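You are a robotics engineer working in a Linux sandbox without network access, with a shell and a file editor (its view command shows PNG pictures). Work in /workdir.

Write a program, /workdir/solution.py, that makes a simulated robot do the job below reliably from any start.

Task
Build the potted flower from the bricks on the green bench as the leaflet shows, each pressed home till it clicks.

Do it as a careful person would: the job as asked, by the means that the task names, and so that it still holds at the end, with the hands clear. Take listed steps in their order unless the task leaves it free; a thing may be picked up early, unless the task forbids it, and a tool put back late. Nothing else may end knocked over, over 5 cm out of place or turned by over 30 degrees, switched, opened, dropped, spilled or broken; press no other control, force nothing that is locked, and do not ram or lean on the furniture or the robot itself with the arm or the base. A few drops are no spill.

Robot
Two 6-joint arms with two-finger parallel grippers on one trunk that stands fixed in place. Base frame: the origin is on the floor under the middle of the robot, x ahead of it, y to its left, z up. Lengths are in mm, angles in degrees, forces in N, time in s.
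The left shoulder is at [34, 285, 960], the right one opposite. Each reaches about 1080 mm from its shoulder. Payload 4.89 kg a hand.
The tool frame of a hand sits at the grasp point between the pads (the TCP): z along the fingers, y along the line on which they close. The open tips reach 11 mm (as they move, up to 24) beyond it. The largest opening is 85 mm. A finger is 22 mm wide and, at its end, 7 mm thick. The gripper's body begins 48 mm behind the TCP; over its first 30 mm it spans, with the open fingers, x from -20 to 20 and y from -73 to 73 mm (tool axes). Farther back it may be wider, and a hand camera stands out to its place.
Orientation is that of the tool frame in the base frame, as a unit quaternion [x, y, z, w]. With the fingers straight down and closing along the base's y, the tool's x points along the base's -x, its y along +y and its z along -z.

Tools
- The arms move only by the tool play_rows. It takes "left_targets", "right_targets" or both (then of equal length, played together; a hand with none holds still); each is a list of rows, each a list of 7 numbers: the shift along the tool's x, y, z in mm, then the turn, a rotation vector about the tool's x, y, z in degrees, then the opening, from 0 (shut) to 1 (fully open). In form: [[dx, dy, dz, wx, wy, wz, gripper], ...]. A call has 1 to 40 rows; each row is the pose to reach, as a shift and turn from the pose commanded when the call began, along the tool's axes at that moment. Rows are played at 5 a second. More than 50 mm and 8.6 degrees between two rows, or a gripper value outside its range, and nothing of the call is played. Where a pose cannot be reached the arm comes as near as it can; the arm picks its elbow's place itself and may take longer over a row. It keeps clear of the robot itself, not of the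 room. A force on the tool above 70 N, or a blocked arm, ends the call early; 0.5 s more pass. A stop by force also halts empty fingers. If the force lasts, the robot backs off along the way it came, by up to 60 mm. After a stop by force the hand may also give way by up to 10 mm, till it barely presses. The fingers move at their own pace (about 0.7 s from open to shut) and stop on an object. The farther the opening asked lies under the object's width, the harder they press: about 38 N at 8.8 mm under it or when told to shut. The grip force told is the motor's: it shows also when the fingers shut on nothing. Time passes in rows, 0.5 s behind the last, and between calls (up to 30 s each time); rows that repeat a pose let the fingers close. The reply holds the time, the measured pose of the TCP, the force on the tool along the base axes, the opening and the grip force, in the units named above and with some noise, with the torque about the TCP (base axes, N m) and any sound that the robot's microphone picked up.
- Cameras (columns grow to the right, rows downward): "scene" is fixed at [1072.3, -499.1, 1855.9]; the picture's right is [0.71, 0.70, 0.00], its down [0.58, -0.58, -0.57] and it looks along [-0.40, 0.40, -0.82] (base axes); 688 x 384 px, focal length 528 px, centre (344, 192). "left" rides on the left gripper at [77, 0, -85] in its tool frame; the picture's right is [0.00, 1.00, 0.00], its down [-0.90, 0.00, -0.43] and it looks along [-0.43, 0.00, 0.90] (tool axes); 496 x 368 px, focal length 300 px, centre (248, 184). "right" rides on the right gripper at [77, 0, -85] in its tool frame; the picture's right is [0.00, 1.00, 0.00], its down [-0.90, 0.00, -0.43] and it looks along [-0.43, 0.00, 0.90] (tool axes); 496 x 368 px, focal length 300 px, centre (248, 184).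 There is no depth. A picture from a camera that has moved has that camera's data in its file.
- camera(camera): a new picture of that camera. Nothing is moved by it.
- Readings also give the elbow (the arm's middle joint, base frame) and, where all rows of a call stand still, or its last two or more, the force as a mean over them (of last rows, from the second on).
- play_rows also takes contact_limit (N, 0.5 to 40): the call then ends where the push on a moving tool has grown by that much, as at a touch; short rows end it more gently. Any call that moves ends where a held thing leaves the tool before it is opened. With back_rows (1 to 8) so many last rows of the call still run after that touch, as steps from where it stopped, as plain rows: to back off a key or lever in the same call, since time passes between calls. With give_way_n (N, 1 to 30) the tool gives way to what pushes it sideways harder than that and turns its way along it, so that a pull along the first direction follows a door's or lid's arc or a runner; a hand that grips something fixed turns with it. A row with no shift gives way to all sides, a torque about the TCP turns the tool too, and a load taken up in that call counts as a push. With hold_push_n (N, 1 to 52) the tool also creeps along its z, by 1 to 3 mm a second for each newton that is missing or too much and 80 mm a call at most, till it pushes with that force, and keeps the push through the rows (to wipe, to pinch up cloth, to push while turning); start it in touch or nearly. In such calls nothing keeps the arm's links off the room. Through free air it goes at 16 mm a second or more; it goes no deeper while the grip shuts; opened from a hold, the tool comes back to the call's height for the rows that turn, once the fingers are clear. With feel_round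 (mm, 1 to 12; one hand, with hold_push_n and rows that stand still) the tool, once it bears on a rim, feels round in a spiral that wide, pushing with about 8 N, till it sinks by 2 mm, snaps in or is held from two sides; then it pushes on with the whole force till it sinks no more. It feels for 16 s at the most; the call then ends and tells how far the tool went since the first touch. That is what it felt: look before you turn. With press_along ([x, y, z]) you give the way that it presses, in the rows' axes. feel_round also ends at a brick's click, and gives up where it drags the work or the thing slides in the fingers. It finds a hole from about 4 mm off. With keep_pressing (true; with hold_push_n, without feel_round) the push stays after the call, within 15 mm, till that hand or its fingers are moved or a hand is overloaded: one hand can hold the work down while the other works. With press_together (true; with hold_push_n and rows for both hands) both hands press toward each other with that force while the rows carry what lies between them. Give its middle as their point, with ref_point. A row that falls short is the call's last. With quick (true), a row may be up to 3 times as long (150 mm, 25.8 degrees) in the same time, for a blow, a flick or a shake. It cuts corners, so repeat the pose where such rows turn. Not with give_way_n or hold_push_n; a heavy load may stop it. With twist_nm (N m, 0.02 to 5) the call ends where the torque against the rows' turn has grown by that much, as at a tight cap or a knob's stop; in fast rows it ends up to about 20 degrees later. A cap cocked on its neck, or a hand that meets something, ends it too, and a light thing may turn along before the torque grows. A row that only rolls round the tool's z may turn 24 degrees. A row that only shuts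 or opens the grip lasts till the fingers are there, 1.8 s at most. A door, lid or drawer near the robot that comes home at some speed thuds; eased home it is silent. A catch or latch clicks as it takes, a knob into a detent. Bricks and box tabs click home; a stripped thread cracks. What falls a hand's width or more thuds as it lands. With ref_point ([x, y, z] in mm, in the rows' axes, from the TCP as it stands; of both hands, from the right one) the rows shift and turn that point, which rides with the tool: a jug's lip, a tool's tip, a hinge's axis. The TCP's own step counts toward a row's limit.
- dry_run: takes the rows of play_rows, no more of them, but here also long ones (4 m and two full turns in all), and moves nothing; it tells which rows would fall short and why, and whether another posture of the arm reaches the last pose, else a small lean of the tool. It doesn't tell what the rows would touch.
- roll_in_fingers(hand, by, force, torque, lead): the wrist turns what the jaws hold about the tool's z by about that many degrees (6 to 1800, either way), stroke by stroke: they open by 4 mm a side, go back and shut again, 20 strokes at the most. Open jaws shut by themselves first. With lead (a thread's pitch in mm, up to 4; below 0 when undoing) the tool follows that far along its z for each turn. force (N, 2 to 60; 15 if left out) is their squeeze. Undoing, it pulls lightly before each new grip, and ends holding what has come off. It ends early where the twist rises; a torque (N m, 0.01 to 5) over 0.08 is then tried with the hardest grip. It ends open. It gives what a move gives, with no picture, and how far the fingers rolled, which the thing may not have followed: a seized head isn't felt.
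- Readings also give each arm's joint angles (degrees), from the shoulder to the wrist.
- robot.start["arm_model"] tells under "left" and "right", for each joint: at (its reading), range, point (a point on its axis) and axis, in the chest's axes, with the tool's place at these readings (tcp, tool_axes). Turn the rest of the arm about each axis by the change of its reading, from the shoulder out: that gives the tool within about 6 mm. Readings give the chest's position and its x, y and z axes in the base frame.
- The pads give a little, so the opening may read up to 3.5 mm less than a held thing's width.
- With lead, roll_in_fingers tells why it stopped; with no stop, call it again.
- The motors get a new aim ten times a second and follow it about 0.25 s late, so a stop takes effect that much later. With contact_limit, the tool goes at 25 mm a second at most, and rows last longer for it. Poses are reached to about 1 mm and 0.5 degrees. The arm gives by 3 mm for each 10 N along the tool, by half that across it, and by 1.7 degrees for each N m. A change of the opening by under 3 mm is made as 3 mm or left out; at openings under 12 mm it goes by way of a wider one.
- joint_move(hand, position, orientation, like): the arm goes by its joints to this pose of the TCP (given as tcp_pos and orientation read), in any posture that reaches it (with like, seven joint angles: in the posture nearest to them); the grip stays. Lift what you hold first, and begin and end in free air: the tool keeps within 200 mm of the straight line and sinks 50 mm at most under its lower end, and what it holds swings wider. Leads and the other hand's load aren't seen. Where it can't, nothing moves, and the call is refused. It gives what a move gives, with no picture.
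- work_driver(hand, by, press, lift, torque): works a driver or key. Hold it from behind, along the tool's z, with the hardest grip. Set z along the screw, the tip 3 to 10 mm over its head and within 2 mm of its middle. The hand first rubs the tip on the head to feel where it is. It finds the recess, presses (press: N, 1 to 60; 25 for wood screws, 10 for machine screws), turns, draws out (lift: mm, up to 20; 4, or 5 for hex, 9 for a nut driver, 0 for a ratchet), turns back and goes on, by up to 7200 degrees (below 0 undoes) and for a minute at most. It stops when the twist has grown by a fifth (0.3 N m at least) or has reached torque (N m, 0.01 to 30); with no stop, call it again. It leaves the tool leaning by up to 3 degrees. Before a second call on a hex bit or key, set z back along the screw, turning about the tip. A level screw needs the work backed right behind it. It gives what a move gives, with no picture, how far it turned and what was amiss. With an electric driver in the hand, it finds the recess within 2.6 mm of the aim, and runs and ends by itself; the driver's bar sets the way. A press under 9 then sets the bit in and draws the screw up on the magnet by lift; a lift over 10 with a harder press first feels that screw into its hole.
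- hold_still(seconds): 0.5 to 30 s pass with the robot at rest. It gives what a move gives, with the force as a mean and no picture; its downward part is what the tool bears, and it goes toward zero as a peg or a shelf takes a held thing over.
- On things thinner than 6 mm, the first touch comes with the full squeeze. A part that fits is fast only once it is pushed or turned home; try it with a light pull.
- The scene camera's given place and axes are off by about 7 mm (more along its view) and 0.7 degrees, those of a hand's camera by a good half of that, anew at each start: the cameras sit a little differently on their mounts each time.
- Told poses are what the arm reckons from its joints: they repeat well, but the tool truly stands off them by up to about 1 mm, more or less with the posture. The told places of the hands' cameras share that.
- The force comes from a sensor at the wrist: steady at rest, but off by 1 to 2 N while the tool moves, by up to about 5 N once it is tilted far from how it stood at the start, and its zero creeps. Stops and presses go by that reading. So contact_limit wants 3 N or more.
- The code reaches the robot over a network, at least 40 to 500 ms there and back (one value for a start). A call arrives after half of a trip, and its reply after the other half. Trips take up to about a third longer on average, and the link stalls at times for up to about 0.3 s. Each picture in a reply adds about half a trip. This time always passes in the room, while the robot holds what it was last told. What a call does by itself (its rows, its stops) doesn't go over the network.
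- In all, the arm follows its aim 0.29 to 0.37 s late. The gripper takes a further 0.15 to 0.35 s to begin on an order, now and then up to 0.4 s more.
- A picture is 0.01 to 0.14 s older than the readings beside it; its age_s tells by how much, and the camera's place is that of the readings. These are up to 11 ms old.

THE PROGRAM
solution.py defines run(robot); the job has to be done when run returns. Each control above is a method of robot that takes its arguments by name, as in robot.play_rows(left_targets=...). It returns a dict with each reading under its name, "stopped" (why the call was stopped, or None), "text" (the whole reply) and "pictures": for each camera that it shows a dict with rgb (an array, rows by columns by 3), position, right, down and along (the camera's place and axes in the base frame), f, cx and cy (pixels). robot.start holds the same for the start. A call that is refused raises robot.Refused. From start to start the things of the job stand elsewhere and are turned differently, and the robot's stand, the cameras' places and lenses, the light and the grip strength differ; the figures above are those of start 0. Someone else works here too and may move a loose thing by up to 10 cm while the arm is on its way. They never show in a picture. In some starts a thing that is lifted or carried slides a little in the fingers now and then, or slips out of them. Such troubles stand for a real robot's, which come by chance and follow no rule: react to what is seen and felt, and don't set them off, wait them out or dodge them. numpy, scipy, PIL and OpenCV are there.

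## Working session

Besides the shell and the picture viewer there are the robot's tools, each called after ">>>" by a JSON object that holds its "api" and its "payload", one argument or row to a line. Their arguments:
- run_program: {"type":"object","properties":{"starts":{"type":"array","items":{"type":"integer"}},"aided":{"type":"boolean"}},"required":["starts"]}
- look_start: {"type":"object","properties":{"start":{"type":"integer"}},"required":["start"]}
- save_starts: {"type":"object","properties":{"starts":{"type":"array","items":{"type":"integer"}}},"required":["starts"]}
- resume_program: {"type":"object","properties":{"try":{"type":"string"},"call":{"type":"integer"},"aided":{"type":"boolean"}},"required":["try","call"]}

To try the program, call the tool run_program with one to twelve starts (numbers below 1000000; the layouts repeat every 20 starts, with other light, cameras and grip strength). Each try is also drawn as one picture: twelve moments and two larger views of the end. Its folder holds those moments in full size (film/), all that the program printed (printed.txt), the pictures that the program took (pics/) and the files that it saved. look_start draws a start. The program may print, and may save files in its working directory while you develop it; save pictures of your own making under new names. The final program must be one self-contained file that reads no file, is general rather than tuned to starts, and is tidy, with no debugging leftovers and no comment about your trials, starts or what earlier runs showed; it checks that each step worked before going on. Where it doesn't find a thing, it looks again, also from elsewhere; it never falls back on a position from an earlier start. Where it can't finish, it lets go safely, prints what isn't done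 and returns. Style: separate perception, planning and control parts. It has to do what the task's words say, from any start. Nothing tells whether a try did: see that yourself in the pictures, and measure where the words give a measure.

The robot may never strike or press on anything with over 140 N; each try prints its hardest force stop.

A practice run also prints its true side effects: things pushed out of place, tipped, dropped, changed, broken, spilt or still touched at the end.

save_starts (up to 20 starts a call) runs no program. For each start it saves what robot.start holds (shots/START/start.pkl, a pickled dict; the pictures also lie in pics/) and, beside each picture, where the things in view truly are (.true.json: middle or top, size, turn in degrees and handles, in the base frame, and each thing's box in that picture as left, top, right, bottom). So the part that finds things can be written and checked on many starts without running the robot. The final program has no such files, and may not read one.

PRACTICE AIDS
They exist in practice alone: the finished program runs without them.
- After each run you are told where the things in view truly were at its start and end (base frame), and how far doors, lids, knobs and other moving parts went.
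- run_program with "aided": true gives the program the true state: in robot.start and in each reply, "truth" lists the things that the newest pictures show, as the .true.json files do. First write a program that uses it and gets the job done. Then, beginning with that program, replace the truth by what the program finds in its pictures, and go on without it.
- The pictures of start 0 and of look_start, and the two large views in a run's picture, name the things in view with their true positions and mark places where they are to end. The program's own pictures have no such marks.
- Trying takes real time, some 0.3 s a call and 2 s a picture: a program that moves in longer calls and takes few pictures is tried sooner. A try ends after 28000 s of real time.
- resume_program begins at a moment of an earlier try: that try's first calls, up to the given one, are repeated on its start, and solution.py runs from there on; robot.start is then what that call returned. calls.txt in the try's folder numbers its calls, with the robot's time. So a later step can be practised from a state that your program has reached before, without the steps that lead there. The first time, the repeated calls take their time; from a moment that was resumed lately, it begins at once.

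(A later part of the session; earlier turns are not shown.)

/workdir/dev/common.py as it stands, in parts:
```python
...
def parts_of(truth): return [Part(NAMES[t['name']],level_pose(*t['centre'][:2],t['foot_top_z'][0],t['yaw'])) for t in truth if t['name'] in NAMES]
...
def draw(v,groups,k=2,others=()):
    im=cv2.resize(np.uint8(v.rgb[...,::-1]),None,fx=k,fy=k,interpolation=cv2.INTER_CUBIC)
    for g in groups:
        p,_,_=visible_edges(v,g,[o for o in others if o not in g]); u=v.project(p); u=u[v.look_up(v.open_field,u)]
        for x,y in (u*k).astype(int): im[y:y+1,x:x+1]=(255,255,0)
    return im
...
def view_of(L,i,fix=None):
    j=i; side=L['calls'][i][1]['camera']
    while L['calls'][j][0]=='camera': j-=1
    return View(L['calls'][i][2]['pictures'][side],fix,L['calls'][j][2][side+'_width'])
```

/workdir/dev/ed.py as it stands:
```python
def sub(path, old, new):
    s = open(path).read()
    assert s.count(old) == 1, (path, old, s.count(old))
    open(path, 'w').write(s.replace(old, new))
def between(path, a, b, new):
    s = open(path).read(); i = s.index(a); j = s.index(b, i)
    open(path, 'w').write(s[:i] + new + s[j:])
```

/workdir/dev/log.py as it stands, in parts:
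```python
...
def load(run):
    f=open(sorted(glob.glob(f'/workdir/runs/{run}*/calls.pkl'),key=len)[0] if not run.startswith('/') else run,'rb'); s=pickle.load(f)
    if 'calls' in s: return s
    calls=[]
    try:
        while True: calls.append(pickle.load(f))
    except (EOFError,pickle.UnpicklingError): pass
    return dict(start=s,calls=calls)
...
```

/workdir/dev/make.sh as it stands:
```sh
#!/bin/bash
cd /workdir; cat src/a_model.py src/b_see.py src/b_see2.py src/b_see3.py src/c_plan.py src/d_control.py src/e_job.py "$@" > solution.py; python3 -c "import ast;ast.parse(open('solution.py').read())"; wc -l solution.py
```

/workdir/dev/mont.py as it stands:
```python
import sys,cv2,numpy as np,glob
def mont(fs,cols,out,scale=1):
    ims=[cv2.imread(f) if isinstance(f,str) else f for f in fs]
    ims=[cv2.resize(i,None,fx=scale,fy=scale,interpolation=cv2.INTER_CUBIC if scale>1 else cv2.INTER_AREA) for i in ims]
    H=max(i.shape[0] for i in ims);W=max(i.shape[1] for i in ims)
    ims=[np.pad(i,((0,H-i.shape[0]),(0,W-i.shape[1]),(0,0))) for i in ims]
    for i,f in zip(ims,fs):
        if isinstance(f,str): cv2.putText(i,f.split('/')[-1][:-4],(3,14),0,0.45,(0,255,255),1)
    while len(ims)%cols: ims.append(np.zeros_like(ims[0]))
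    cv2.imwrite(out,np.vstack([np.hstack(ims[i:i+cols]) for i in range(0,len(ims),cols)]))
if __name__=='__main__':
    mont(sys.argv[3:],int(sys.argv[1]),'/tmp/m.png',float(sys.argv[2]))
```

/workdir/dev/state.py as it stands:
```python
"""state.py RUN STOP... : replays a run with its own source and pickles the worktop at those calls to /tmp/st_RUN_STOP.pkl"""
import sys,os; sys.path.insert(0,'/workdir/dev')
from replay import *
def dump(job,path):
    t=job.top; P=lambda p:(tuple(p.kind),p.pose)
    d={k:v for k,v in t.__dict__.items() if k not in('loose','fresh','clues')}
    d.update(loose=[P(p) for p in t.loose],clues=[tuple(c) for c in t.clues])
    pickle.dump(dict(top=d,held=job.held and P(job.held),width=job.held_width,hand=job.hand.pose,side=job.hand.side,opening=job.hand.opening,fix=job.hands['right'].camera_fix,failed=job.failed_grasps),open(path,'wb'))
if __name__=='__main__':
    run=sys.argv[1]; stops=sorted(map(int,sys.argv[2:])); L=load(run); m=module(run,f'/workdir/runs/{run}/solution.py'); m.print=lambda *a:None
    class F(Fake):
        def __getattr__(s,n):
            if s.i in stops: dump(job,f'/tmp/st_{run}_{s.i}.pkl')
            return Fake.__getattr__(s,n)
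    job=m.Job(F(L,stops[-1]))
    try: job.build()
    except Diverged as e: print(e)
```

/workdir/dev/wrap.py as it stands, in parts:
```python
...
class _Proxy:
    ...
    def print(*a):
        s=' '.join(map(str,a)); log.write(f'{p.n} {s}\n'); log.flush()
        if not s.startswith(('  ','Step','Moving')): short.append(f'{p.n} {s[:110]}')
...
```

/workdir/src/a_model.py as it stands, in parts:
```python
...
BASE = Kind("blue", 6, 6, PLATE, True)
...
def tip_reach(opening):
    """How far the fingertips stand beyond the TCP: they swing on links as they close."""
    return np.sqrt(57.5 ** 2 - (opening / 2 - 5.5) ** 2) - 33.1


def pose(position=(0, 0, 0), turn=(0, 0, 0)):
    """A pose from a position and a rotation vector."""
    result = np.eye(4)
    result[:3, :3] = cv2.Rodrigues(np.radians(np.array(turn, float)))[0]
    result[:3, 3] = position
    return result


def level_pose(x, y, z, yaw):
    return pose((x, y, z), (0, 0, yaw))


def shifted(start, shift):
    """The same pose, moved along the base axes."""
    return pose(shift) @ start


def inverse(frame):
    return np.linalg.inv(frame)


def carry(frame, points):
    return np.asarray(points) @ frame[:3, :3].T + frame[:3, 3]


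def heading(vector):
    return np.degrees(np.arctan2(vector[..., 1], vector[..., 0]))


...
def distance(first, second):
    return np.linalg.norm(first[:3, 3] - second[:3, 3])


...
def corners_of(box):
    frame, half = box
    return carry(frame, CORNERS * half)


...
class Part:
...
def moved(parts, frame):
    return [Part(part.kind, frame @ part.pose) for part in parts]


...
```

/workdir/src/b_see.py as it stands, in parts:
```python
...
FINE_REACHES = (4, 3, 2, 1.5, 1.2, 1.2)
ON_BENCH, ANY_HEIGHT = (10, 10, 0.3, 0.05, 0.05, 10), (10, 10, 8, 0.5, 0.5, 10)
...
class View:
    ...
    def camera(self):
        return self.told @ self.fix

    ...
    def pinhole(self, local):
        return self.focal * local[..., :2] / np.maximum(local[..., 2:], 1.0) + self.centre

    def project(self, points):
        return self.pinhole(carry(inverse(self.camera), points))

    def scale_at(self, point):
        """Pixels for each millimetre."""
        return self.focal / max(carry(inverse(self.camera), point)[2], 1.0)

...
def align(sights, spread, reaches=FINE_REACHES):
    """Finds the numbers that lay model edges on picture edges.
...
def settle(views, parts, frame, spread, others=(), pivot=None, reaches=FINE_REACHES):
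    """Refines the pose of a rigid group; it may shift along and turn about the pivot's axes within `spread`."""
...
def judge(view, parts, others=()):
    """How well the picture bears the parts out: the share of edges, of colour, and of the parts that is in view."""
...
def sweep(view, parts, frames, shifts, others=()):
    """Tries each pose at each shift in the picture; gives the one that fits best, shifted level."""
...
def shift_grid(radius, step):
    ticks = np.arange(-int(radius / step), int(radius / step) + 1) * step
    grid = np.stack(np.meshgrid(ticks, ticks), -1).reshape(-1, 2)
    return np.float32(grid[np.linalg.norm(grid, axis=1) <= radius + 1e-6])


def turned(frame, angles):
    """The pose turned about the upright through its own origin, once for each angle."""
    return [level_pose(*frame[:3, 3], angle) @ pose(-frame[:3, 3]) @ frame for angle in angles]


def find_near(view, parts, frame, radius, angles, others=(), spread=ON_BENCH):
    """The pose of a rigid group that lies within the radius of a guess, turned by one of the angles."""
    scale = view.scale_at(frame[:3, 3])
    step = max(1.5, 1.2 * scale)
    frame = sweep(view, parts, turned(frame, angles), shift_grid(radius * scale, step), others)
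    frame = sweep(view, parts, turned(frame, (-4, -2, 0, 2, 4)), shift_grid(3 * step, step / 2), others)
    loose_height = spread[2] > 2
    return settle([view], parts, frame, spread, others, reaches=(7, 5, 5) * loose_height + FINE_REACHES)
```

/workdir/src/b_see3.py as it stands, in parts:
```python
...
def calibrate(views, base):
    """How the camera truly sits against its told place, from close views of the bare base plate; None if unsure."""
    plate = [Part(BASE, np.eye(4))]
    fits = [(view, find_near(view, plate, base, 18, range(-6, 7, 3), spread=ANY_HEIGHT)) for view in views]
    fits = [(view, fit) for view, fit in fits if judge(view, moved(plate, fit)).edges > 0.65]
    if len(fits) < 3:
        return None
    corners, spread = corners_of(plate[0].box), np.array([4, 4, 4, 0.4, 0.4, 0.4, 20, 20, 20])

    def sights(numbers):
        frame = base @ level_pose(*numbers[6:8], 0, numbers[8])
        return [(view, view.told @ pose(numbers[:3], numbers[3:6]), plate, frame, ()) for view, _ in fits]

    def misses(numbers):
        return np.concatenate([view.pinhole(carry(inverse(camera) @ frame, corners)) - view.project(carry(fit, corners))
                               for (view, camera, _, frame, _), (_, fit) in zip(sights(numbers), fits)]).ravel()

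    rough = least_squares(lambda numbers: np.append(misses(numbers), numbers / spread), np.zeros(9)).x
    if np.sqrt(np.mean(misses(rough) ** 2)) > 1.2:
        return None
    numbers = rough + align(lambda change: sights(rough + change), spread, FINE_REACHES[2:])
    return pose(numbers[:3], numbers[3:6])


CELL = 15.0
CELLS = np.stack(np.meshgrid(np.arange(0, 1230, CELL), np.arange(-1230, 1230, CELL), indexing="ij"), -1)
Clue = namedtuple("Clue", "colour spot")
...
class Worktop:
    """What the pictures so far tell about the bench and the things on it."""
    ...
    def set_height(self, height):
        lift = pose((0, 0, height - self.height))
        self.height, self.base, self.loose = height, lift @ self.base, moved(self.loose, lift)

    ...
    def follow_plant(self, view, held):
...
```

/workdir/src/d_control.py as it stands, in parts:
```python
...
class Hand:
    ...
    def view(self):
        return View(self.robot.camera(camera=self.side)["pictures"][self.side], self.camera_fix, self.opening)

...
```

>>> {"api": "run_program", "payload": {
  "starts": [3,4,6,8,13,7],
  "aided": true
}}

```text
start 3: the program ran to its end; ended at 967 s after 453 calls; force stops 0; side effects: none; picture: runs/015_start3/film.png
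truly, at the start (base frame, mm): blue base plate middle [472.0, -33.0, 745.0], turned -87.0 degrees; orange two-by-four brick middle [370.0, 157.0, 752.0], turned -15.0 degrees; orange two-by-four brick middle [440.0, -151.0, 752.0], turned -158.0 degrees; orange two-by-four brick middle [812.0, -124.0, 752.0], turned 142.0 degrees; orange two-by-four brick middle [328.0, -100.0, 752.0], turned -87.0 degrees; black two-by-four building plate middle [883.0, 68.0, 745.0], turned -154.0 degrees; black two-by-four building plate middle [684.0, -84.0, 745.0], turned -167.0 degrees; green two-by-two brick middle [235.0, -2.0, 752.0], turned -89.0 degrees; green two-by-six building plate middle [361.0, 27.0, 745.0], turned 62.0 degrees; green two-by-two brick middle [549.0, 88.0, 752.0], turned 29.0 degrees; red two-by-four brick middle [583.0, -106.0, 752.0], turned 72.0 degrees; yellow two-by-two brick middle [648.0, 108.0, 752.0], turned 17.0 degrees; red two-by-two brick middle [241.0, -92.0, 752.0], turned -53.0 degrees; red two-by-two brick middle [487.0, 108.0, 752.0], turned 138.0 degrees; red two-by-four brick middle [788.0, -33.0, 752.0], turned -88.0 degrees; white two-by-two building tile middle [625.0, -17.0, 743.0], turned 136.0 degrees
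truly, at the end (base frame, mm): blue base plate middle [473.0, -37.0, 745.0], turned -89.0 degrees; orange two-by-four brick middle [489.0, -37.0, 777.0], turned -89.0 degrees; orange two-by-four brick middle [474.0, -53.0, 758.0], turned -179.0 degrees; orange two-by-four brick middle [473.0, -21.0, 758.0], turned -179.0 degrees; orange two-by-four brick middle [457.0, -37.0, 777.0], turned -89.0 degrees; black two-by-four building plate middle [473.0, -21.0, 790.0], turned -179.0 degrees; black two-by-four building plate middle [474.0, -53.0, 790.0], turned -179.0 degrees; green two-by-two brick middle [474.0, -37.0, 829.0], turned -89.0 degrees; green two-by-six building plate middle [474.0, -37.0, 816.0], turned 1.0 degrees; green two-by-two brick middle [473.0, -37.0, 803.0], turned 1.0 degrees; red two-by-four brick middle [474.0, -37.0, 848.0], turned 1.0 degrees; yellow two-by-two brick middle [474.0, -37.0, 867.0], turned 1.0 degrees; red two-by-two brick middle [506.0, -36.0, 867.0], turned -89.0 degrees; red two-by-two brick middle [442.0, -37.0, 867.0], turned 90.0 degrees; red two-by-four brick middle [474.0, -37.0, 886.0], turned -179.0 degrees; white two-by-two building tile middle [474.0, -37.0, 897.0], turned 91.0 degrees
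192 Trouble: the right arm was stopped in row 5 (right hand): the held thing left the tool.
193 The black 2x4 plate has slipped out of the fingers.
451 The potted flower is built.
3 notes, 453 calls, 82 pics, cpu 71s, real 1068s, rss 207MB

start 4: the program ran to its end; ended at 216 s after 91 calls; force stops 0; side effects: none; picture: runs/015_start4/film.png
truly, at the start (base frame, mm): blue base plate middle [501.0, 75.0, 745.0], turned 172.0 degrees; orange two-by-four brick middle [534.0, -38.0, 752.0], turned 165.0 degrees; orange two-by-four brick middle [316.0, -181.0, 752.0], turned -178.0 degrees; orange two-by-four brick middle [615.0, -143.0, 752.0], turned -5.0 degrees; orange two-by-four brick middle [333.0, -45.0, 752.0], turned -147.0 degrees; black two-by-four building plate middle [760.0, 84.0, 745.0], turned 151.0 degrees; black two-by-four building plate middle [628.0, 56.0, 745.0], turned 63.0 degrees; green two-by-two brick middle [636.0, -25.0, 752.0], turned 166.0 degrees; green two-by-six building plate middle [376.0, 61.0, 745.0], turned 62.0 degrees; green two-by-two brick middle [435.0, -29.0, 752.0], turned -151.0 degrees; red two-by-four brick middle [742.0, -16.0, 752.0], turned -123.0 degrees; yellow two-by-two brick middle [525.0, -145.0, 752.0], turned 55.0 degrees; red two-by-two brick middle [269.0, -109.0, 752.0], turned 9.0 degrees; red two-by-two brick middle [771.0, 186.0, 752.0], turned -109.0 degrees; red two-by-four brick middle [872.0, -1.0, 752.0], turned -9.0 degrees; white two-by-two building tile middle [880.0, 127.0, 743.0], turned -79.0 degrees
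truly, at the end (base frame, mm): blue base plate middle [501.0, 75.0, 745.0], turned 172.0 degrees; orange two-by-four brick middle [534.0, -38.0, 752.0], turned 165.0 degrees; orange two-by-four brick middle [316.0, -181.0, 752.0], turned -178.0 degrees; orange two-by-four brick middle [615.0, -143.0, 752.0], turned -5.0 degrees; orange two-by-four brick middle [333.0, -45.0, 752.0], turned -147.0 degrees; black two-by-four building plate middle [760.0, 84.0, 745.0], turned 151.0 degrees; black two-by-four building plate middle [628.0, 56.0, 745.0], turned 63.0 degrees; green two-by-two brick middle [636.0, -25.0, 752.0], turned 166.0 degrees; green two-by-six building plate middle [376.0, 61.0, 745.0], turned 62.0 degrees; green two-by-two brick middle [435.0, -29.0, 752.0], turned -151.0 degrees; red two-by-four brick middle [742.0, -16.0, 752.0], turned -123.0 degrees; yellow two-by-two brick middle [525.0, -145.0, 752.0], turned 55.0 degrees; red two-by-two brick middle [269.0, -109.0, 752.0], turned 9.0 degrees; red two-by-two brick middle [771.0, 186.0, 752.0], turned -109.0 degrees; red two-by-four brick middle [872.0, -1.0, 752.0], turned -9.0 degrees; white two-by-two building tile middle [880.0, 127.0, 743.0], turned -79.0 degrees
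46 Trouble: the base plate does not show clearly.
67 Trouble: the base plate does not show clearly.
88 Trouble: the base plate does not show clearly.
90 Not finished: the base plate could not be seen well enough. Still to be set in: orange 2x4 brick (step 2), ora
5 notes, 91 calls, 33 pics, cpu 25s, real 173s, rss 222MB

start 6: the program ran to its end; ended at 1010 s after 471 calls; force stops 0; side effects: none; picture: runs/015_start6/film.png
truly, at the start (base frame, mm): blue base plate middle [711.0, -86.0, 745.0], turned -171.0 degrees; orange two-by-four brick middle [909.0, 5.0, 752.0], turned -101.0 degrees; orange two-by-four brick middle [741.0, -216.0, 752.0], turned 170.0 degrees; orange two-by-four brick middle [554.0, -105.0, 752.0], turned -18.0 degrees; orange two-by-four brick middle [401.0, -93.0, 752.0], turned 154.0 degrees; black two-by-four building plate middle [532.0, -189.0, 745.0], turned 151.0 degrees; black two-by-four building plate middle [717.0, 40.0, 745.0], turned 80.0 degrees; green two-by-two brick middle [519.0, -14.0, 752.0], turned -5.0 degrees; green two-by-six building plate middle [668.0, 112.0, 745.0], turned -7.0 degrees; green two-by-two brick middle [923.0, 83.0, 752.0], turned -147.0 degrees; red two-by-four brick middle [1019.0, -177.0, 752.0], turned -95.0 degrees; yellow two-by-two brick middle [501.0, 87.0, 752.0], turned 130.0 degrees; red two-by-two brick middle [589.0, -36.0, 752.0], turned 95.0 degrees; red two-by-two brick middle [791.0, 74.0, 752.0], turned 13.0 degrees; red two-by-four brick middle [637.0, 43.0, 752.0], turned -18.0 degrees; white two-by-two building tile middle [810.0, -80.0, 743.0], turned 87.0 degrees
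truly, at the end (base frame, mm): blue base plate middle [716.0, -85.0, 745.0], turned -169.0 degrees; orange two-by-four brick middle [700.0, -88.0, 777.0], turned -79.0 degrees; orange two-by-four brick middle [719.0, -100.0, 758.0], turned -169.0 degrees; orange two-by-four brick middle [731.0, -82.0, 777.0], turned -79.0 degrees; black two-by-four building plate middle [719.0, -100.0, 790.0], turned -169.0 degrees; black two-by-four building plate middle [713.0, -69.0, 790.0], turned -169.0 degrees; green two-by-two brick middle [716.0, -85.0, 803.0], turned -80.0 degrees; green two-by-six building plate middle [716.0, -85.0, 816.0], turned 10.0 degrees; green two-by-two brick middle [716.0, -85.0, 829.0], turned -80.0 degrees; red two-by-four brick middle [717.0, -84.0, 886.0], turned -170.0 degrees; yellow two-by-two brick middle [717.0, -84.0, 867.0], turned 100.0 degrees; red two-by-two brick middle [748.0, -79.0, 867.0], turned 100.0 degrees; red two-by-two brick middle [685.0, -90.0, 868.0], turned 10.0 degrees; red two-by-four brick middle [717.0, -85.0, 848.0], turned 10.0 degrees; white two-by-two building tile middle [718.0, -84.0, 897.0], turned 10.0 degrees
48 Trouble: the fingers did not close on the orange 2x4 brick.
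172 Trouble: the right arm was stopped in row 4 (right hand): the held thing left the tool.
173 The orange 2x4 brick has slipped out of the fingers.
469 The potted flower is built.
4 notes, 471 calls, 85 pics, cpu 81s, real 1141s, rss 210MB

start 8: the program ran to its end; ended at 1188 s after 620 calls; force stops 0; side effects: none; picture: runs/015_start8/film.png
truly, at the start (base frame, mm): blue base plate middle [516.0, -150.0, 745.0], turned -100.0 degrees; orange two-by-four brick middle [578.0, -38.0, 752.0], turned 175.0 degrees; orange two-by-four brick middle [270.0, 95.0, 752.0], turned -143.0 degrees; orange two-by-four brick middle [733.0, -22.0, 752.0], turned 135.0 degrees; black two-by-four building plate middle [630.0, -126.0, 745.0], turned -3.0 degrees; black two-by-four building plate middle [289.0, -45.0, 745.0], turned 5.0 degrees; green two-by-two brick middle [454.0, 54.0, 752.0], turned 179.0 degrees; green two-by-six building plate middle [344.0, 60.0, 745.0], turned -94.0 degrees; green two-by-two brick middle [333.0, -114.0, 752.0], turned 42.0 degrees; red two-by-four brick middle [768.0, -119.0, 752.0], turned -141.0 degrees; yellow two-by-two brick middle [409.0, -54.0, 752.0], turned 172.0 degrees; red two-by-two brick middle [547.0, 66.0, 752.0], turned 24.0 degrees; red two-by-two brick middle [848.0, 22.0, 752.0], turned -100.0 degrees; red two-by-four brick middle [933.0, -30.0, 752.0], turned -150.0 degrees; white two-by-two building tile middle [648.0, -70.0, 743.0], turned 10.0 degrees; brick leaflet middle [582.0, 183.0, 873.0], turned -13.0 degrees
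truly, at the end (base frame, mm): blue base plate middle [516.0, -152.0, 745.0], turned -99.0 degrees; orange two-by-four brick middle [500.0, -149.0, 777.0], turned -99.0 degrees; orange two-by-four brick middle [513.0, -167.0, 758.0], turned 171.0 degrees; orange two-by-four brick middle [518.0, -136.0, 758.0], turned 171.0 degrees; orange two-by-four brick middle [531.0, -154.0, 777.0], turned 81.0 degrees; black two-by-four building plate middle [518.0, -136.0, 790.0], turned -9.0 degrees; black two-by-four building plate middle [513.0, -168.0, 790.0], turned -9.0 degrees; green two-by-two brick middle [516.0, -152.0, 829.0], turned 171.0 degrees; green two-by-six building plate middle [516.0, -152.0, 816.0], turned 171.0 degrees; green two-by-two brick middle [516.0, -152.0, 803.0], turned -9.0 degrees; red two-by-four brick middle [516.0, -152.0, 886.0], turned 171.0 degrees; yellow two-by-two brick middle [516.0, -152.0, 867.0], turned 171.0 degrees; red two-by-two brick middle [484.0, -147.0, 867.0], turned -9.0 degrees; red two-by-two brick middle [547.0, -157.0, 867.0], turned -99.0 degrees; red two-by-four brick middle [516.0, -152.0, 848.0], turned 171.0 degrees; white two-by-two building tile middle [516.0, -152.0, 897.0], turned -9.0 degrees
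317 Trouble: the black 2x4 plate has slid in the fingers.
382 Trouble: the black 2x4 plate has slid in the fingers.
619 The potted flower is built.
3 notes, 620 calls, 110 pics, cpu 75s, real 1448s, rss 209MB

start 13: the program ran to its end; ended at 852 s after 438 calls; force stops 0; side effects: none; picture: runs/015_start13/film.png
truly, at the start (base frame, mm): blue base plate middle [775.0, -50.0, 745.0], turned 12.0 degrees; orange two-by-four brick middle [836.0, 85.0, 752.0], turned 157.0 degrees; orange two-by-four brick middle [625.0, -169.0, 752.0], turned 20.0 degrees; orange two-by-four brick middle [837.0, -164.0, 752.0], turned -12.0 degrees; orange two-by-four brick middle [433.0, 148.0, 752.0], turned 82.0 degrees; black two-by-four building plate middle [1030.0, -165.0, 745.0], turned -161.0 degrees; black two-by-four building plate middle [585.0, -88.0, 745.0], turned 83.0 degrees; green two-by-two brick middle [649.0, 93.0, 752.0], turned 4.0 degrees; green two-by-six building plate middle [556.0, 71.0, 745.0], turned -52.0 degrees; green two-by-two brick middle [713.0, -152.0, 752.0], turned -28.0 degrees; red two-by-four brick middle [975.0, 120.0, 752.0], turned 178.0 degrees; yellow two-by-two brick middle [518.0, -205.0, 752.0], turned 100.0 degrees; red two-by-two brick middle [482.0, -123.0, 752.0], turned -40.0 degrees; red two-by-two brick middle [657.0, -8.0, 752.0], turned -42.0 degrees; red two-by-four brick middle [940.0, 32.0, 752.0], turned -175.0 degrees; white two-by-two building tile middle [709.0, 99.0, 743.0], turned 127.0 degrees
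truly, at the end (base frame, mm): blue base plate middle [782.0, -49.0, 745.0], turned 13.0 degrees; orange two-by-four brick middle [798.0, -45.0, 777.0], turned -77.0 degrees; orange two-by-four brick middle [786.0, -65.0, 758.0], turned 13.0 degrees; orange two-by-four brick middle [778.0, -33.0, 758.0], turned 13.0 degrees; orange two-by-four brick middle [767.0, -53.0, 777.0], turned 103.0 degrees; black two-by-four building plate middle [786.0, -65.0, 790.0], turned -166.0 degrees; green two-by-two brick middle [782.0, -49.0, 803.0], turned 14.0 degrees; green two-by-six building plate middle [782.0, -49.0, 816.0], turned -166.0 degrees; green two-by-two brick middle [782.0, -49.0, 829.0], turned -76.0 degrees; red two-by-four brick middle [975.0, 120.0, 752.0], turned 178.0 degrees; yellow two-by-two brick middle [783.0, -49.0, 867.0], turned 103.0 degrees; red two-by-two brick middle [814.0, -41.0, 867.0], turned -77.0 degrees; red two-by-two brick middle [752.0, -56.0, 867.0], turned -76.0 degrees; red two-by-four brick middle [783.0, -49.0, 848.0], turned -166.0 degrees; white two-by-two building tile middle [709.0, 99.0, 743.0], turned 127.0 degrees
429 Trouble: no red 2x4 brick can be taken.
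432 Trouble: no red 2x4 brick can be taken.
435 Trouble: no red 2x4 brick can be taken.
436 Not finished: the red 2x4 brick of step 10 could not be set in. Still to be set in: red 2x4 brick (step 10), w
16 notes, 438 calls, 83 pics, cpu 102s, real 945s, rss 217MB

start 7: the program ran to its end; ended at 956 s after 464 calls; force stops 0; side effects: none; picture: runs/015_start7/film.png
truly, at the start (base frame, mm): blue base plate middle [584.0, -98.0, 745.0], turned -89.0 degrees; orange two-by-four brick middle [668.0, 64.0, 752.0], turned 85.0 degrees; orange two-by-four brick middle [416.0, -63.0, 752.0], turned 170.0 degrees; orange two-by-four brick middle [698.0, -84.0, 752.0], turned -150.0 degrees; orange two-by-four brick middle [334.0, 28.0, 752.0], turned 117.0 degrees; black two-by-four building plate middle [481.0, 13.0, 745.0], turned -87.0 degrees; black two-by-four building plate middle [396.0, -143.0, 745.0], turned 131.0 degrees; green two-by-two brick middle [420.0, -6.0, 752.0], turned 160.0 degrees; green two-by-six building plate middle [533.0, 147.0, 745.0], turned -171.0 degrees; green two-by-two brick middle [492.0, -164.0, 752.0], turned -141.0 degrees; red two-by-four brick middle [959.0, -115.0, 752.0], turned 12.0 degrees; yellow two-by-two brick middle [296.0, 109.0, 752.0], turned 136.0 degrees; red two-by-two brick middle [402.0, 99.0, 752.0], turned -27.0 degrees; red two-by-two brick middle [917.0, 90.0, 752.0], turned 69.0 degrees; red two-by-four brick middle [779.0, -61.0, 752.0], turned 87.0 degrees; white two-by-two building tile middle [608.0, 22.0, 743.0], turned 38.0 degrees
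truly, at the end (base frame, mm): blue base plate middle [582.0, -99.0, 745.0], turned -89.0 degrees; orange two-by-four brick middle [566.0, -100.0, 777.0], turned 91.0 degrees; orange two-by-four brick middle [598.0, -99.0, 777.0], turned 91.0 degrees; orange two-by-four brick middle [582.0, -115.0, 758.0], turned -179.0 degrees; orange two-by-four brick middle [581.0, -83.0, 758.0], turned -179.0 degrees; black two-by-four building plate middle [581.0, -83.0, 790.0], turned 1.0 degrees; black two-by-four building plate middle [582.0, -115.0, 790.0], turned -179.0 degrees; green two-by-two brick middle [582.0, -99.0, 829.0], turned 91.0 degrees; green two-by-six building plate middle [582.0, -99.0, 816.0], turned -179.0 degrees; green two-by-two brick middle [582.0, -99.0, 803.0], turned -179.0 degrees; red two-by-four brick middle [582.0, -99.0, 848.0], turned 1.0 degrees; yellow two-by-two brick middle [582.0, -99.0, 867.0], turned 91.0 degrees; red two-by-two brick middle [550.0, -100.0, 867.0], turned -89.0 degrees; red two-by-two brick middle [614.0, -99.0, 867.0], turned 1.0 degrees; red two-by-four brick middle [582.0, -99.0, 886.0], turned 1.0 degrees; white two-by-two building tile middle [583.0, -99.0, 897.0], turned 1.0 degrees
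430 Trouble: the white 2x2 tile has slid in the fingers.
463 The potted flower is built.
2 notes, 464 calls, 88 pics, cpu 60s, real 1097s, rss 210MB
```

```bash
cd /workdir; cat runs/015_start4/log.txt; python3 dev/log.py 015_start4 0 50; tail -30 runs/015_start13/log.txt; grep -n "Moving" -A1 runs/015_start13/log.txt
```

```text
25 Trouble: the base plate does not show clearly.
46 Trouble: the base plate does not show clearly.
67 Trouble: the base plate does not show clearly.
88 Trouble: the base plate does not show clearly.
90 Not finished: the base plate could not be seen well enough. Still to be set in: orange 2x4 brick (step 2), orange 2x4 brick (step 2), orange 2x4 brick (step 3), orange 2x4 brick (step 3), black 2x4 plate (step 4), black 2x4 plate (step 4), green 2x2 brick (step 5), green 2x6 plate (step 6), green 2x2 brick (step 7), red 2x4 brick (step 8), yellow 2x2 brick (step 9), red 2x2 brick (step 9), red 2x2 brick (step 9), red 2x4 brick (step 10), white 2x2 tile (step 11).
0 t3 play r n12 g85  p[ 653.3 -282.1 1169.9] (0, 0) F[-0.2  0.1  0.1] w85.1  
1 t7 play r n15 g85  p[ 279.6 -559.  1250.3] (-30, 0) F[0.3 0.1 0. ] w85.1  
2 t9 play l n7 g85  p[ 526.5  189.5 1169.8] (0, 0) F[0.4 0.  0.7] w85.1  
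3 t14 play l n18 g85  p[ 317.4  727.4 1320.4] (70, 0) F[ 0.6 -0.4  0.3] w85.1  
4 camera scene
5 t20 play r n26 g85  p[ 603.6   43.4 1021.5] (-50, 0) F[ 0.5 -0.4 -0.6] w85.1  
6 t22 play r n3 g85  p[ 600.    44.9 1019.6] (-50, 0) F[-0.1 -1.1  0.4] w85.1  
7 camera right
8 t26 play r n8 g85  p[540.   61.8 839.7] (-51, 0) F[-0.3 -0.4  0.4] w85.1  
9 camera right
10 t30 play r n11 g85  p[495.   77.9 805.6] (4, 0) F[ 0.1 -0.4  0.6] w85.1  
11 camera right
12 t33 play r n7 g85  p[587.1  66.3 899. ] (29, 0) F[-0.4 -0.5 -0.2] w85.1  
13 camera right
14 t37 play r n7 g85  p[504.5  90.1 830.5] (49, 20) F[-0.1 -0.8 -0.6] w85.1  
15 camera right
16 t41 play r n10 g85  p[494.6  97.9 810.5] (-266, 0) F[1.  0.1 0.3] w85.1  
17 camera right
18 t44 play r n10 g85  p[469.9 126.1 834.9] (-221, 0) F[-0.9 -0.9 -1. ] w85.1  
19 camera right
20 t48 play r n11 g85  p[485.7  75.8 814.9] (-166, 0) F[-0.6  0.6  0.2] w85.1  
21 camera right
22 t55 play r n24 g0  p[465.  -90.2 818.7] (39, 0) F[ 0.5  0.  -0.1] w0.0  
23 t60 play r n30 g0 {'contact_limit': 5.0} p[465.1 -90.5 764.2] (39, 0) F[0.4 0.2 0.2] w0.0  stopped in row 21 (right hand): the force on the tool changed by as mu
24 t62 play r n6 g0  p[464.5 -90.5 818.8] (39, 0) F[-0.2 -0.4 -0.7] w0.0  
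25 t64 hold r n1 g0 {'seconds': 1.0} p[464.6 -90.5 818.7] (39, 0) F[-0.2 -0.6 -0.8] w0.0  
26 t66 play r n5 g0  p[465.2 -91.  849.1] (39, 0) F[-0.6 -0.4  0.4] w0.0  
27 t69 play r n9 g85  p[ 449.5   46.3 1019.6] (20, 0) F[ 0.2 -0.6  0.1] w85.1  
28 camera right
29 t74 play r n13 g85  p[542.1  55.4 840.7] (-52, 0) F[0.5 0.7 0. ] w85.1  
30 camera right
31 t78 play r n11 g85  p[496.9  71.6 805. ] (4, 0) F[0.1 0.5 1.1] w85.1  
32 camera right
33 t81 play r n7 g85  p[588.7  58.6 898.9] (28, 0) F[-0.1  0.  -0.4] w85.1  
34 camera right
35 t85 play r n7 g85  p[506.6  83.1 830.7] (48, 20) F[-0.2 -0.9 -0.3] w85.1  
36 camera right
37 t89 play r n10 g85  p[495.2  91.2 810.6] (-267, 0) F[-0.1 -0.5  0. ] w85.1  
38 camera right
39 t93 play r n10 g85  p[473.2 119.4 834.5] (-222, 0) F[ 0.8 -1.2 -0.8] w85.1  
40 camera right
41 t97 play r n11 g85  p[486.5  69.7 815.1] (-167, 0) F[-0.7  0.1 -0.1] w85.1  
42 camera right
43 t103 play r n24 g0  p[479.9 -89.9 818.5] (38, 0) F[-0.3 -0.3  0.2] w0.0  
44 t108 play r n30 g0 {'contact_limit': 5.0} p[480.  -90.3 764. ] (38, 0) F[0.3 0.3 2.5] w0.0  stopped in row 22 (right hand): the force on the tool changed by as mu
45 t111 play r n6 g0  p[479.7 -89.7 818.9] (38, 0) F[-0.4 -1.   0.2] w0.0  
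46 t113 hold r n1 g0 {'seconds': 1.0} p[479.7 -89.7 819. ] (38, 0) F[-0.3 -1.   0.3] w0.0  
47 t115 play r n5 g0  p[479.7 -89.5 848.6] (38, 0) F[ 0.3 -0.2  0. ] w0.0  
48 t117 play r n9 g85  p[ 451.    44.6 1020.4] (20, 0) F[ 0.7 -0.6 -0.4] w85.1  
49 camera right
336    end 0.4 [0.4]
339    confirm True [0.95 0.83 1.   0.95] 0.5
339 Step 8: the red 2x4 brick is pressed home.
352    first 3.1
356    end -0.0 [-0.2]
359    confirm True [0.98 0.62 1.   0.98] 0.2
359 Step 9: the yellow 2x2 brick is pressed home.
371    first 2.0
374    end 0.1 [0.1]
377    confirm True [0.95 1.   1.   0.93] 0.6
377 Step 9: the red 2x2 brick is pressed home.
390    first 2.2
393    end -0.8 [-0.7]
396    confirm True [0.98 1.   1.   0.97] 0.1
396 Step 9: the red 2x2 brick is pressed home.
396 Trouble: no red 2x4 brick can be taken.
399 Trouble: no red 2x4 brick can be taken.
402 Trouble: no red 2x4 brick can be taken.
405 Trouble: no red 2x4 brick can be taken.
408 Trouble: no red 2x4 brick can be taken.
411 Trouble: no red 2x4 brick can be taken.
414 Trouble: no red 2x4 brick can be taken.
417 Trouble: no red 2x4 brick can be taken.
420 Trouble: no red 2x4 brick can be taken.
423 Trouble: no red 2x4 brick can be taken.
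426 Trouble: no red 2x4 brick can be taken.
429 Trouble: no red 2x4 brick can be taken.
432 Trouble: no red 2x4 brick can be taken.
435 Trouble: no red 2x4 brick can be taken.
436 Not finished: the red 2x4 brick of step 10 could not be set in. Still to be set in: red 2x4 brick (step 10), white 2x2 tile (step 11).
2:54 Moving the orange 2x4 brick to where it is easier to take.
3-54    1.0 right (15, 0, 0, 0) [835.  86. 749.] [-0. -0.  1.] [769. 103. 763.] [-23.  15.]
4:68 Moving the red 2x4 brick to where it is easier to take.
5-68    1.7 right (25, 0, 0, 0) [941.  33. 749.] [0. 0. 1.] [517. -17. 767.] [-169.   25.]
6:84 Moving the black 2x4 plate to where it is easier to take.
7-84    2.0 right (-30, 0, 0, 0) [1031. -164.  742.] [ 0. -0.  1.] [ 427. -186.  766.] [ 37. -30.]
```

```bash
cd /workdir; cat > /tmp/t10.py <<'E'
import sys; sys.path.insert(0,'/workdir/dev')
from common import *
from log import load
L=load('015_start4')
views=[view_of(L,i) for i in (9,11,13,15,17,19,21)]
base=level_pose(501,75,740,172)
plate=[Part(BASE,np.eye(4))]
ims=[]
for v in views:
    f=find_near(v,plate,base,18,range(-6,7,3),spread=ANY_HEIGHT)
    print(f[:3,3],heading(f[:3,0]),np.round(judge(v,moved(plate,f)),2))
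    ims.append(draw(v,[moved(plate,f)],1))
ims.append(draw(view_of(L,7),[],1))
cv2.imwrite('/tmp/m.png',np.vstack([np.hstack(ims[:4]),np.hstack(ims[4:])]))
print(calibrate(views,base))
E
python3 /tmp/t10.py
```

```text
[489.3  81.  737.2] 171.47130449778055 [0.3 1.  0.9 0.2]
[497.6  66.7 742.3] 171.77295748984784 [0.4 1.  0.9 0.2]
[497.4  73.  745.6] 171.7298407523078 [0.8 1.  0.8 0.7]
[498.9  68.4 738.5] 171.88726052175286 [0.4 1.  1.  0.2]
[508.1  67.  738.4] 171.65682650452544 [0.4 1.  1.  0.2]
[510.7  77.5 736.3] 171.55998561784045 [0.5 1.  0.8 0.2]
[507.   82.  740.5] 171.6564665913802 [0.4 1.  1.  0.2]
None
```

View /tmp/m.png

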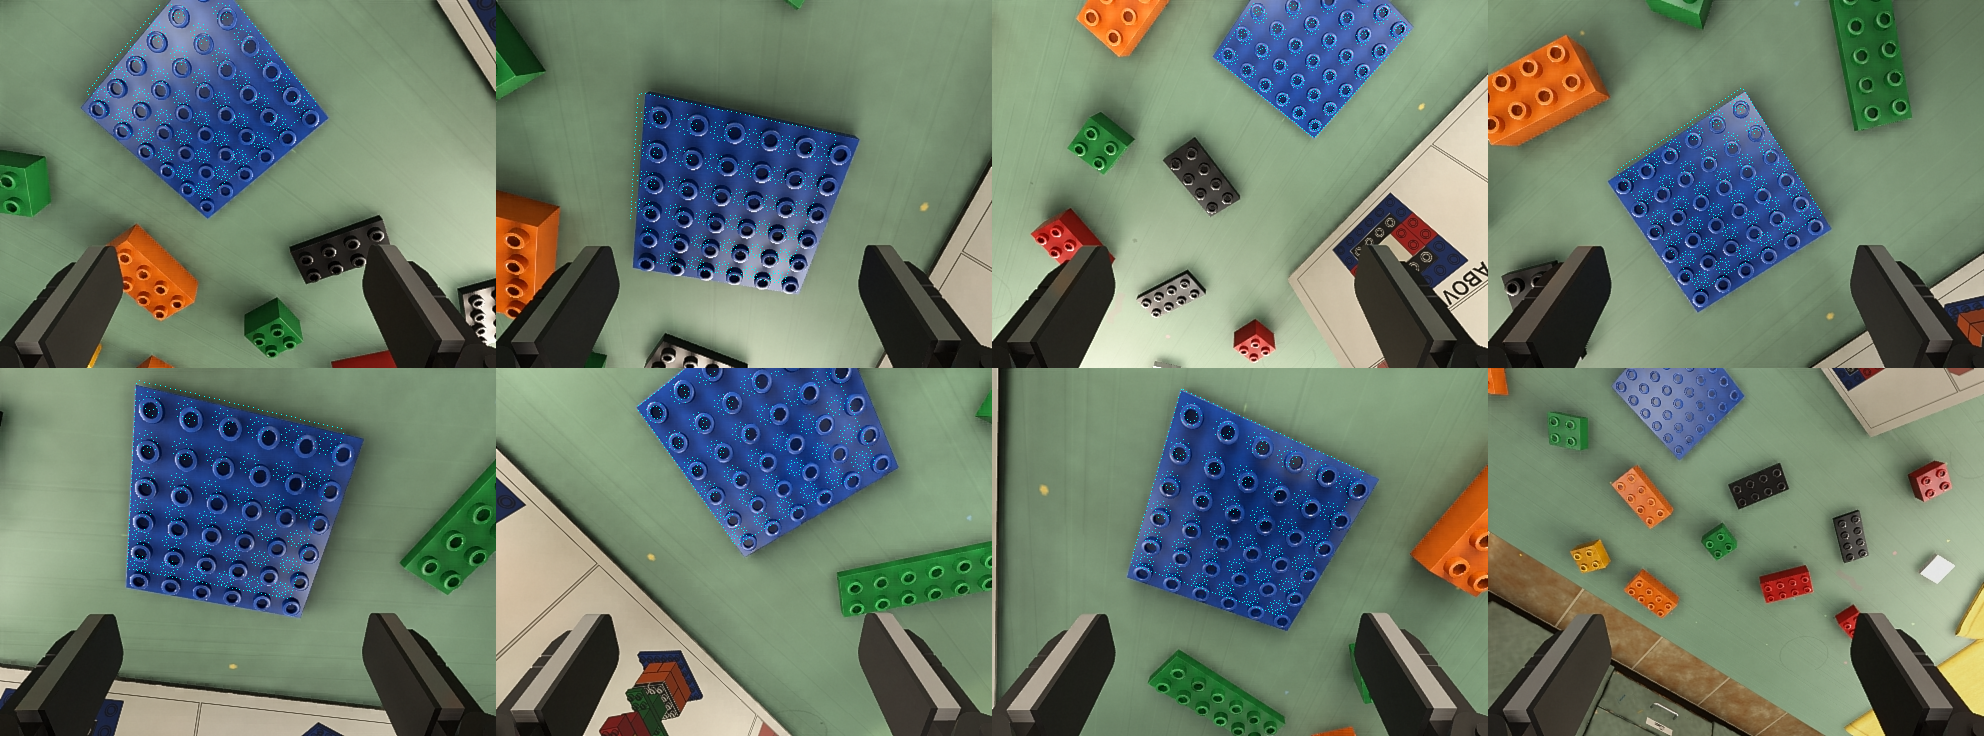

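```bash
cd /workdir; cat > /tmp/e.py <<'E'
import sys; sys.path.insert(0,'/workdir/dev')
from ed import *
p='src/b_see.py'
s=open(p).read(); i=s.index('def find_near(')
s=s[:i]+'''def find_near(view, parts, frame, radius, angles, others=(), spread=ON_BENCH):
    """The pose of a rigid group that lies within the radius of a guess, turned by one of the angles."""
    scale, loose_height = view.scale_at(frame[:3, 3]), spread[2] > 2
    step = max(1.5, 1.2 * scale)
    frame = sweep(view, parts, turned(frame, angles), shift_grid(radius * scale, step), others)
    if loose_height:
        sight = frame[:3, 3] - view.camera[:3, 3]
        sight /= np.linalg.norm(sight)
        frame = sweep(view, parts, [shifted(frame, depth * sight) for depth in range(-20, 21, 4)],
                      shift_grid(10 * step, step), others)
    frame = sweep(view, parts, turned(frame, (-4, -2, 0, 2, 4)), shift_grid(3 * step, step / 2), others)
    return settle([view], parts, frame, spread, others, reaches=(7, 5, 5) * loose_height + FINE_REACHES)
'''
open(p,'w').write(s)
E
python3 /tmp/e.py; python3 /tmp/t10.py; cat dev/t_conf.py | head -30
```

```text
[495.5  79.4 753.2] 171.73179324028322 [1.  1.  1.  0.9]
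[494.8  73.4 753.6] 171.64590996629389 [1.  1.  0.9 1. ]
[496.7  70.6 752.5] 171.60739993487076 [1.  1.  0.8 1. ]
[501.9  73.6 754.7] 171.7817940955038 [1. 1. 1. 1.]
[505.8  73.3 747.8] 171.6638550593914 [0.5 1.  1.  0.3]
[507.5  73.4 753.2] 171.67803346574428 [0.9 1.  0.8 0.9]
[506.8  79.7 753.7] 171.66954783908477 [0.9 1.  1.  0.9]
[[ 1.  -0.   0.   1.5]
 [ 0.   1.  -0.   0. ]
 [-0.   0.   1.  15. ]
 [ 0.   0.   0.   1. ]]
import sys; sys.path.insert(0,'/workdir/dev')
from common import *
from log import load
import re
def calib(L,run):
    f=f'/tmp/fix_{run}.pkl'
    if not os.path.exists(f):
        cams=[i for i,c in enumerate(L['calls']) if c[0]=='camera' and c[1]['camera']=='right']
        k=next(i for i,c in enumerate(L['calls']) if 'contact_limit' in c[1])
        base=[p for i in cams if i<k for p in parts_of(L['calls'][i][2]['truth']) if p.kind==BASE][-1].pose
        h=L['calls'][k][2]['right_tcp_pos'][2]-tip_reach(0); base[2,3]=h
        pickle.dump((calibrate([view_of(L,i) for i in cams if i<k][-7:],base),h),open(f,'wb'))
    return pickle.load(open(f,'rb'))
if __name__=='__main__':
  for run in sys.argv[1:]:
    L=load(run); fix,h=calib(L,run); n=0; out=[]
    for l in open(f'/workdir/runs/{run}/log.txt'):
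        if ' Step ' not in l: continue
        n+=1; i=int(l.split()[0])-1
        while L['calls'][i-2][0]=='camera' or L['calls'][i-3][0]=='camera' and L['calls'][i-1][0]!='camera' and L['calls'][i-2][0]!='camera' and 'targets' in str(L['calls'][i-2][1]) and False: i-=2
        v=view_of(L,i,fix); T=parts_of([t for j in (i,) for t in L['calls'][j][2]['truth']]); b=[p for p in T if p.kind==BASE]
        if not b: out.append('nobase'); continue
        model=assembly(np.eye(4),n); best=None
        for a in (0,90):
            g=level_pose(*b[0].pose[:2,3],h,heading(b[0].pose[:3,0])+a)
            for a2 in (0,180):
                f=find_near(v,model,turned(g,[a2])[0],4,(0,)); e=judge(v,moved(model,f)); e=e.edges+e.colour
                if best is None or e>best[0]: best=e,f
        plant=moved(model,best[1]); last=plant[-1]
        f=settle([v],[Part(last.kind,np.eye(4))],last.pose,(0.7,0.7,3,1,1,0.7),plant[:-1],reaches=(7,5)+FINE_REACHES)
```

```bash
cd /workdir; cat > /tmp/e.py <<'E'
import sys; sys.path.insert(0,'/workdir/dev')
from ed import *
p='src/b_see.py'
sub(p,'''        sight = frame[:3, 3] - view.camera[:3, 3]
        sight /= np.linalg.norm(sight)
        frame = sweep(view, parts, [shifted(frame, depth * sight) for depth in range(-20, 21, 4)],
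                      shift_grid(10 * step, step), others)
''','''        sight = (frame - view.camera)[:3, 3] / distance(frame, view.camera)
        frames = [shifted(trial, depth * sight) for trial in turned(frame, (-3, 0, 3)) for depth in range(-24, 25, 4)]
        frame = sweep(view, parts, frames, shift_grid(10 * step, step), others)
''')
sub('src/b_see3.py',"np.array([4, 4, 4, 0.4, 0.4, 0.4, 20, 20, 20])","np.array([4, 4, 10, 0.4, 0.4, 0.4, 20, 20, 20])")
E
python3 /tmp/e.py; cat > dev/t_cal2.py <<'E'
import sys; sys.path.insert(0,'/workdir/dev')
from common import *
from log import load
rng=np.random.default_rng(1)
for run in sys.argv[1:]:
    L=load(run)
    cams=[i for i,c in enumerate(L['calls']) if c[0]=='camera' and c[1]['camera']=='right']
    k=next(i for i,c in enumerate(L['calls']) if 'contact_limit' in c[1])
    base=[p for i in cams if i<k for p in parts_of(L['calls'][i][2]['truth']) if p.kind==BASE][-1].pose
    h=L['calls'][k][2]['right_tcp_pos'][2]-tip_reach(0); base[2,3]=h
    idx=[i for i in cams if i<k]; t=time.time()
    fix=calibrate([view_of(L,i) for i in idx[-7:]],base)
    print(run,len(idx),round(h,1),fix[:3,3],Rotation.from_matrix(fix[:3,:3]).as_rotvec(degrees=True),round(time.time()-t,1),end=' | ')
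    for z in (-22,22):
        err=pose((*rng.normal(0,4,2),z),rng.normal(0,0.6,3))
        vs=[view_of(L,i) for i in idx]
        for v in vs: v.told=v.told@fix@inverse(err)
        top=Worktop(); 
        for v in vs[:-7] or vs[:1]: top.follow_plant(v,[])
        first=top.base is not None; fresh=0
        for v in vs[-7:]: top.follow_plant(v,[]); fresh+=top.plant_is_fresh
        if top.base is None: print('NOBASE',end=' '); continue
        top.set_height(h); f2=calibrate(vs[-7:],top.base)
        print(first,fresh,None if f2 is None else (inverse(err)@f2)[:3,3],end=' ')
    print()
E
python3 dev/t_cal2.py 015_start4 015_start3 015_start6 015_start8 015_start13 015_start7 > /tmp/o1.txt & python3 dev/t_cal2.py 014_start31 014_start19 012_start0 012_start1 012_start2 012_start5 011_start11 > /tmp/o2.txt; wait; cat /tmp/o1.txt /tmp/o2.txt
```

```text
015_start4 8 740.1 [ 1.5  0.1 14.9] [0.  0.2 0.2] 4.2 | True 7 [ 0.3  0.2 -0.1] True 7 [ 0.2  0.2 -0. ] 
015_start3 8 739.8 [ 2.2 -3.8 -5.1] [-0.1 -0.3 -0. ] 5.0 | True 7 [0. 0. 0.] True 7 [-0. -0.  0.] 
015_start6 8 739.3 [-0.2  1.2 -6.4] [0.3 0.1 0.1] 5.5 | True 7 [ 0.4 -0.2  0. ] True 7 [0. 0. 0.] 
015_start8 8 739.7 [-0.6  0.1 -1.4] [-0.4  0.2 -0.3] 4.2 | True 7 [0.6 0.3 0. ] True 7 [-0.  -0.1  0. ] 
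014_start31 8 739.8 [ 0.8 -0.5 -6.7] [0.4 0.1 0.1] 4.0 | True 7 [0.  0.1 0. ] True 7 [0. 0. 0.] 
014_start19 7 739.5 [-0.5  0.2  0.2] [ 0.2 -0.2  0.2] 6.2 | True 7 [0. 0. 0.] True 7 [-0. -0. -0.] 
012_start0 8 739.8 [-1.8  3.7 -2.7] [ 0.1 -0.3 -0.2] 3.7 | True 7 [ 0.1  0.3 -0. ] True 7 [-0.  -0.3 -0. ] 
012_start1 8 739.6 [-1.6 -2.6 -6.6] [-0.2  0.2  0. ] 4.3 | True 7 [0.5 0.5 0. ] True 7 [0. 0. 0.] 
012_start2 8 739.7 [-3.3 -3.9  3.3] [ 0.6  0.4 -0.3] 3.5 | True 7 [ 0.   0.1 -0. ] True 7 [ 0.  0. -0.] 
012_start5 8 739.8 [ 1.6  1.5 -1.5] [-0.1  0.1  0.3] 1.3 | True 7 [-0.5  0.6 -0.1] True 7 [-0.3  0.4 -0. ] 
011_start11 8 739.4 [ 1.1 -0.5 -1.4] [ 0.  -0.1 -0.3] 1.3 | True 7 [-0.  0.  0.] True 7 [-0.1 -0.1 -0. ] Traceback (most recent call last):
  File "/workdir/dev/t_cal2.py", line 13, in <module>
    print(run,len(idx),round(h,1),fix[:3,3],Rotation.from_matrix(fix[:3,:3]).as_rotvec(degrees=True),round(time.time()-t,1),end=' | ')
                                  ~~~^^^^^^
TypeError: 'NoneType' object is not subscriptable
```

```bash
cd /workdir; cat > /tmp/t10.py <<'E'
import sys; sys.path.insert(0,'/workdir/dev')
from common import *
from log import load
L=load(sys.argv[1])
cams=[i for i,c in enumerate(L['calls']) if c[0]=='camera' and c[1]['camera']=='right']
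k=next(i for i,c in enumerate(L['calls']) if 'contact_limit' in c[1])
base=[p for i in cams if i<k for p in parts_of(L['calls'][i][2]['truth']) if p.kind==BASE][-1].pose
views=[view_of(L,i) for i in cams if i<k][-7:]
plate=[Part(BASE,np.eye(4))]
ims=[]
for v in views:
    f=find_near(v,plate,base,18,range(-6,7,3),spread=ANY_HEIGHT)
    print(f[:3,3],heading(f[:3,0]),np.round(judge(v,moved(plate,f)),2))
    ims.append(draw(v,[moved(plate,f)],1))
ims.append(ims[0]*0)
cv2.imwrite('/tmp/m.png',np.vstack([np.hstack(ims[:4]),np.hstack(ims[4:])]))
print(calibrate(views,base))
E
python3 /tmp/t10.py 015_start13
```

```text
[772.  -54.7 730.9] 11.858175010935524 [0.9 1.  1.  0.9]
[777.7 -55.9 731.1] 11.762422969506902 [0.9 1.  1.  0.9]
[781.1 -53.8 730.6] 11.729140243975124 [1.  1.  0.8 1. ]
[779.6 -53.8 731. ] 11.81407292473831 [1. 1. 1. 1.]
[782.  -47.6 731.2] 11.716692542939784 [1. 1. 1. 1.]
[782.3 -61.1 730.5] 11.723237792187469 [0.7 0.9 0.9 0.6]
[773.  -43.4 731.2] 11.756276348103432 [0.9 1.  1.  0.9]
None
```

```bash
cd /workdir; cat > /tmp/e.py <<'E'
import sys; sys.path.insert(0,'/workdir/dev')
from ed import *
sub('src/b_see.py',"shift_grid(10 * step, step)","shift_grid(15 * step, step)")
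between('src/b_see3.py','''    fits = [(view, fit) for view, fit in fits if judge''','''CELL = 15.0''','''    fits = [(view, fit) for view, fit in fits if judge(view, moved(plate, fit)).edges > 0.65]
    corners, spread = corners_of(plate[0].box), np.array([4, 4, 10, 0.4, 0.4, 0.4, 20, 20, 20])

    def sights(numbers):
        frame = base @ level_pose(*numbers[6:8], 0, numbers[8])
        return [(view, view.told @ pose(numbers[:3], numbers[3:6]), plate, frame, ()) for view, _ in fits]

    def misses(numbers):
        return np.array([view.pinhole(carry(inverse(camera) @ frame, corners)) - view.project(carry(fit, corners))
                         for (view, camera, _, frame, _), (_, fit) in zip(sights(numbers), fits)])

    while len(fits) >= 3:
        rough = least_squares(lambda numbers: np.append(misses(numbers), numbers / spread), np.zeros(9)).x
        errors = np.mean(misses(rough) ** 2, (1, 2))
        if np.sqrt(errors.mean()) < 1.2:
            numbers = rough + align(lambda change: sights(rough + change), spread, FINE_REACHES[2:])
            return pose(numbers[:3], numbers[3:6])
        del fits[errors.argmax()]
    return None


''')
E
python3 /tmp/e.py; python3 /tmp/t10.py 015_start13; python3 dev/t_cal2.py 015_start13 015_start7 015_start4 > /tmp/o1.txt & python3 dev/state.py 015_start13 54 396 432; wait; cat /tmp/o1.txt
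```

```text
[772.  -54.7 730.9] 11.858175010935524 [0.9 1.  1.  0.9]
[777.7 -55.9 731.1] 11.762422969506902 [0.9 1.  1.  0.9]
[781.1 -53.8 730.6] 11.729140243975124 [1.  1.  0.8 1. ]
[779.6 -53.8 731. ] 11.81407292473831 [1. 1. 1. 1.]
[782.  -47.6 731.2] 11.716692542939784 [1. 1. 1. 1.]
[774.4 -40.5 721.9] 11.872059423666416 [0.5 1.  1.  0.3]
[773.  -43.4 731.2] 11.756276348103432 [0.9 1.  1.  0.9]
[[ 1.   0.   0.   5.4]
 [-0.   1.  -0.   1.8]
 [-0.   0.   1.  -9.6]
 [ 0.   0.   0.   1. ]]
end at 432
015_start13 8 739.2 [ 5.4  1.5 -8.7] [ 0.5  0.  -0.3] 4.6 | True 7 [-0.2 -0.1  0. ] True 7 [-0.1 -0.   0. ] 
015_start7 8 738.7 [-0.6 -0.2 -0.9] [ 0.1 -0.2 -0.2] 6.2 | True 7 [0. 0. 0.] True 7 [-0.  0.  0.] 
015_start4 8 740.1 [ 1.5  0.1 14.9] [0.  0.2 0.2] 4.5 | True 7 [ 0. -0. -0.] True 7 [0. 0. 0.] 
```

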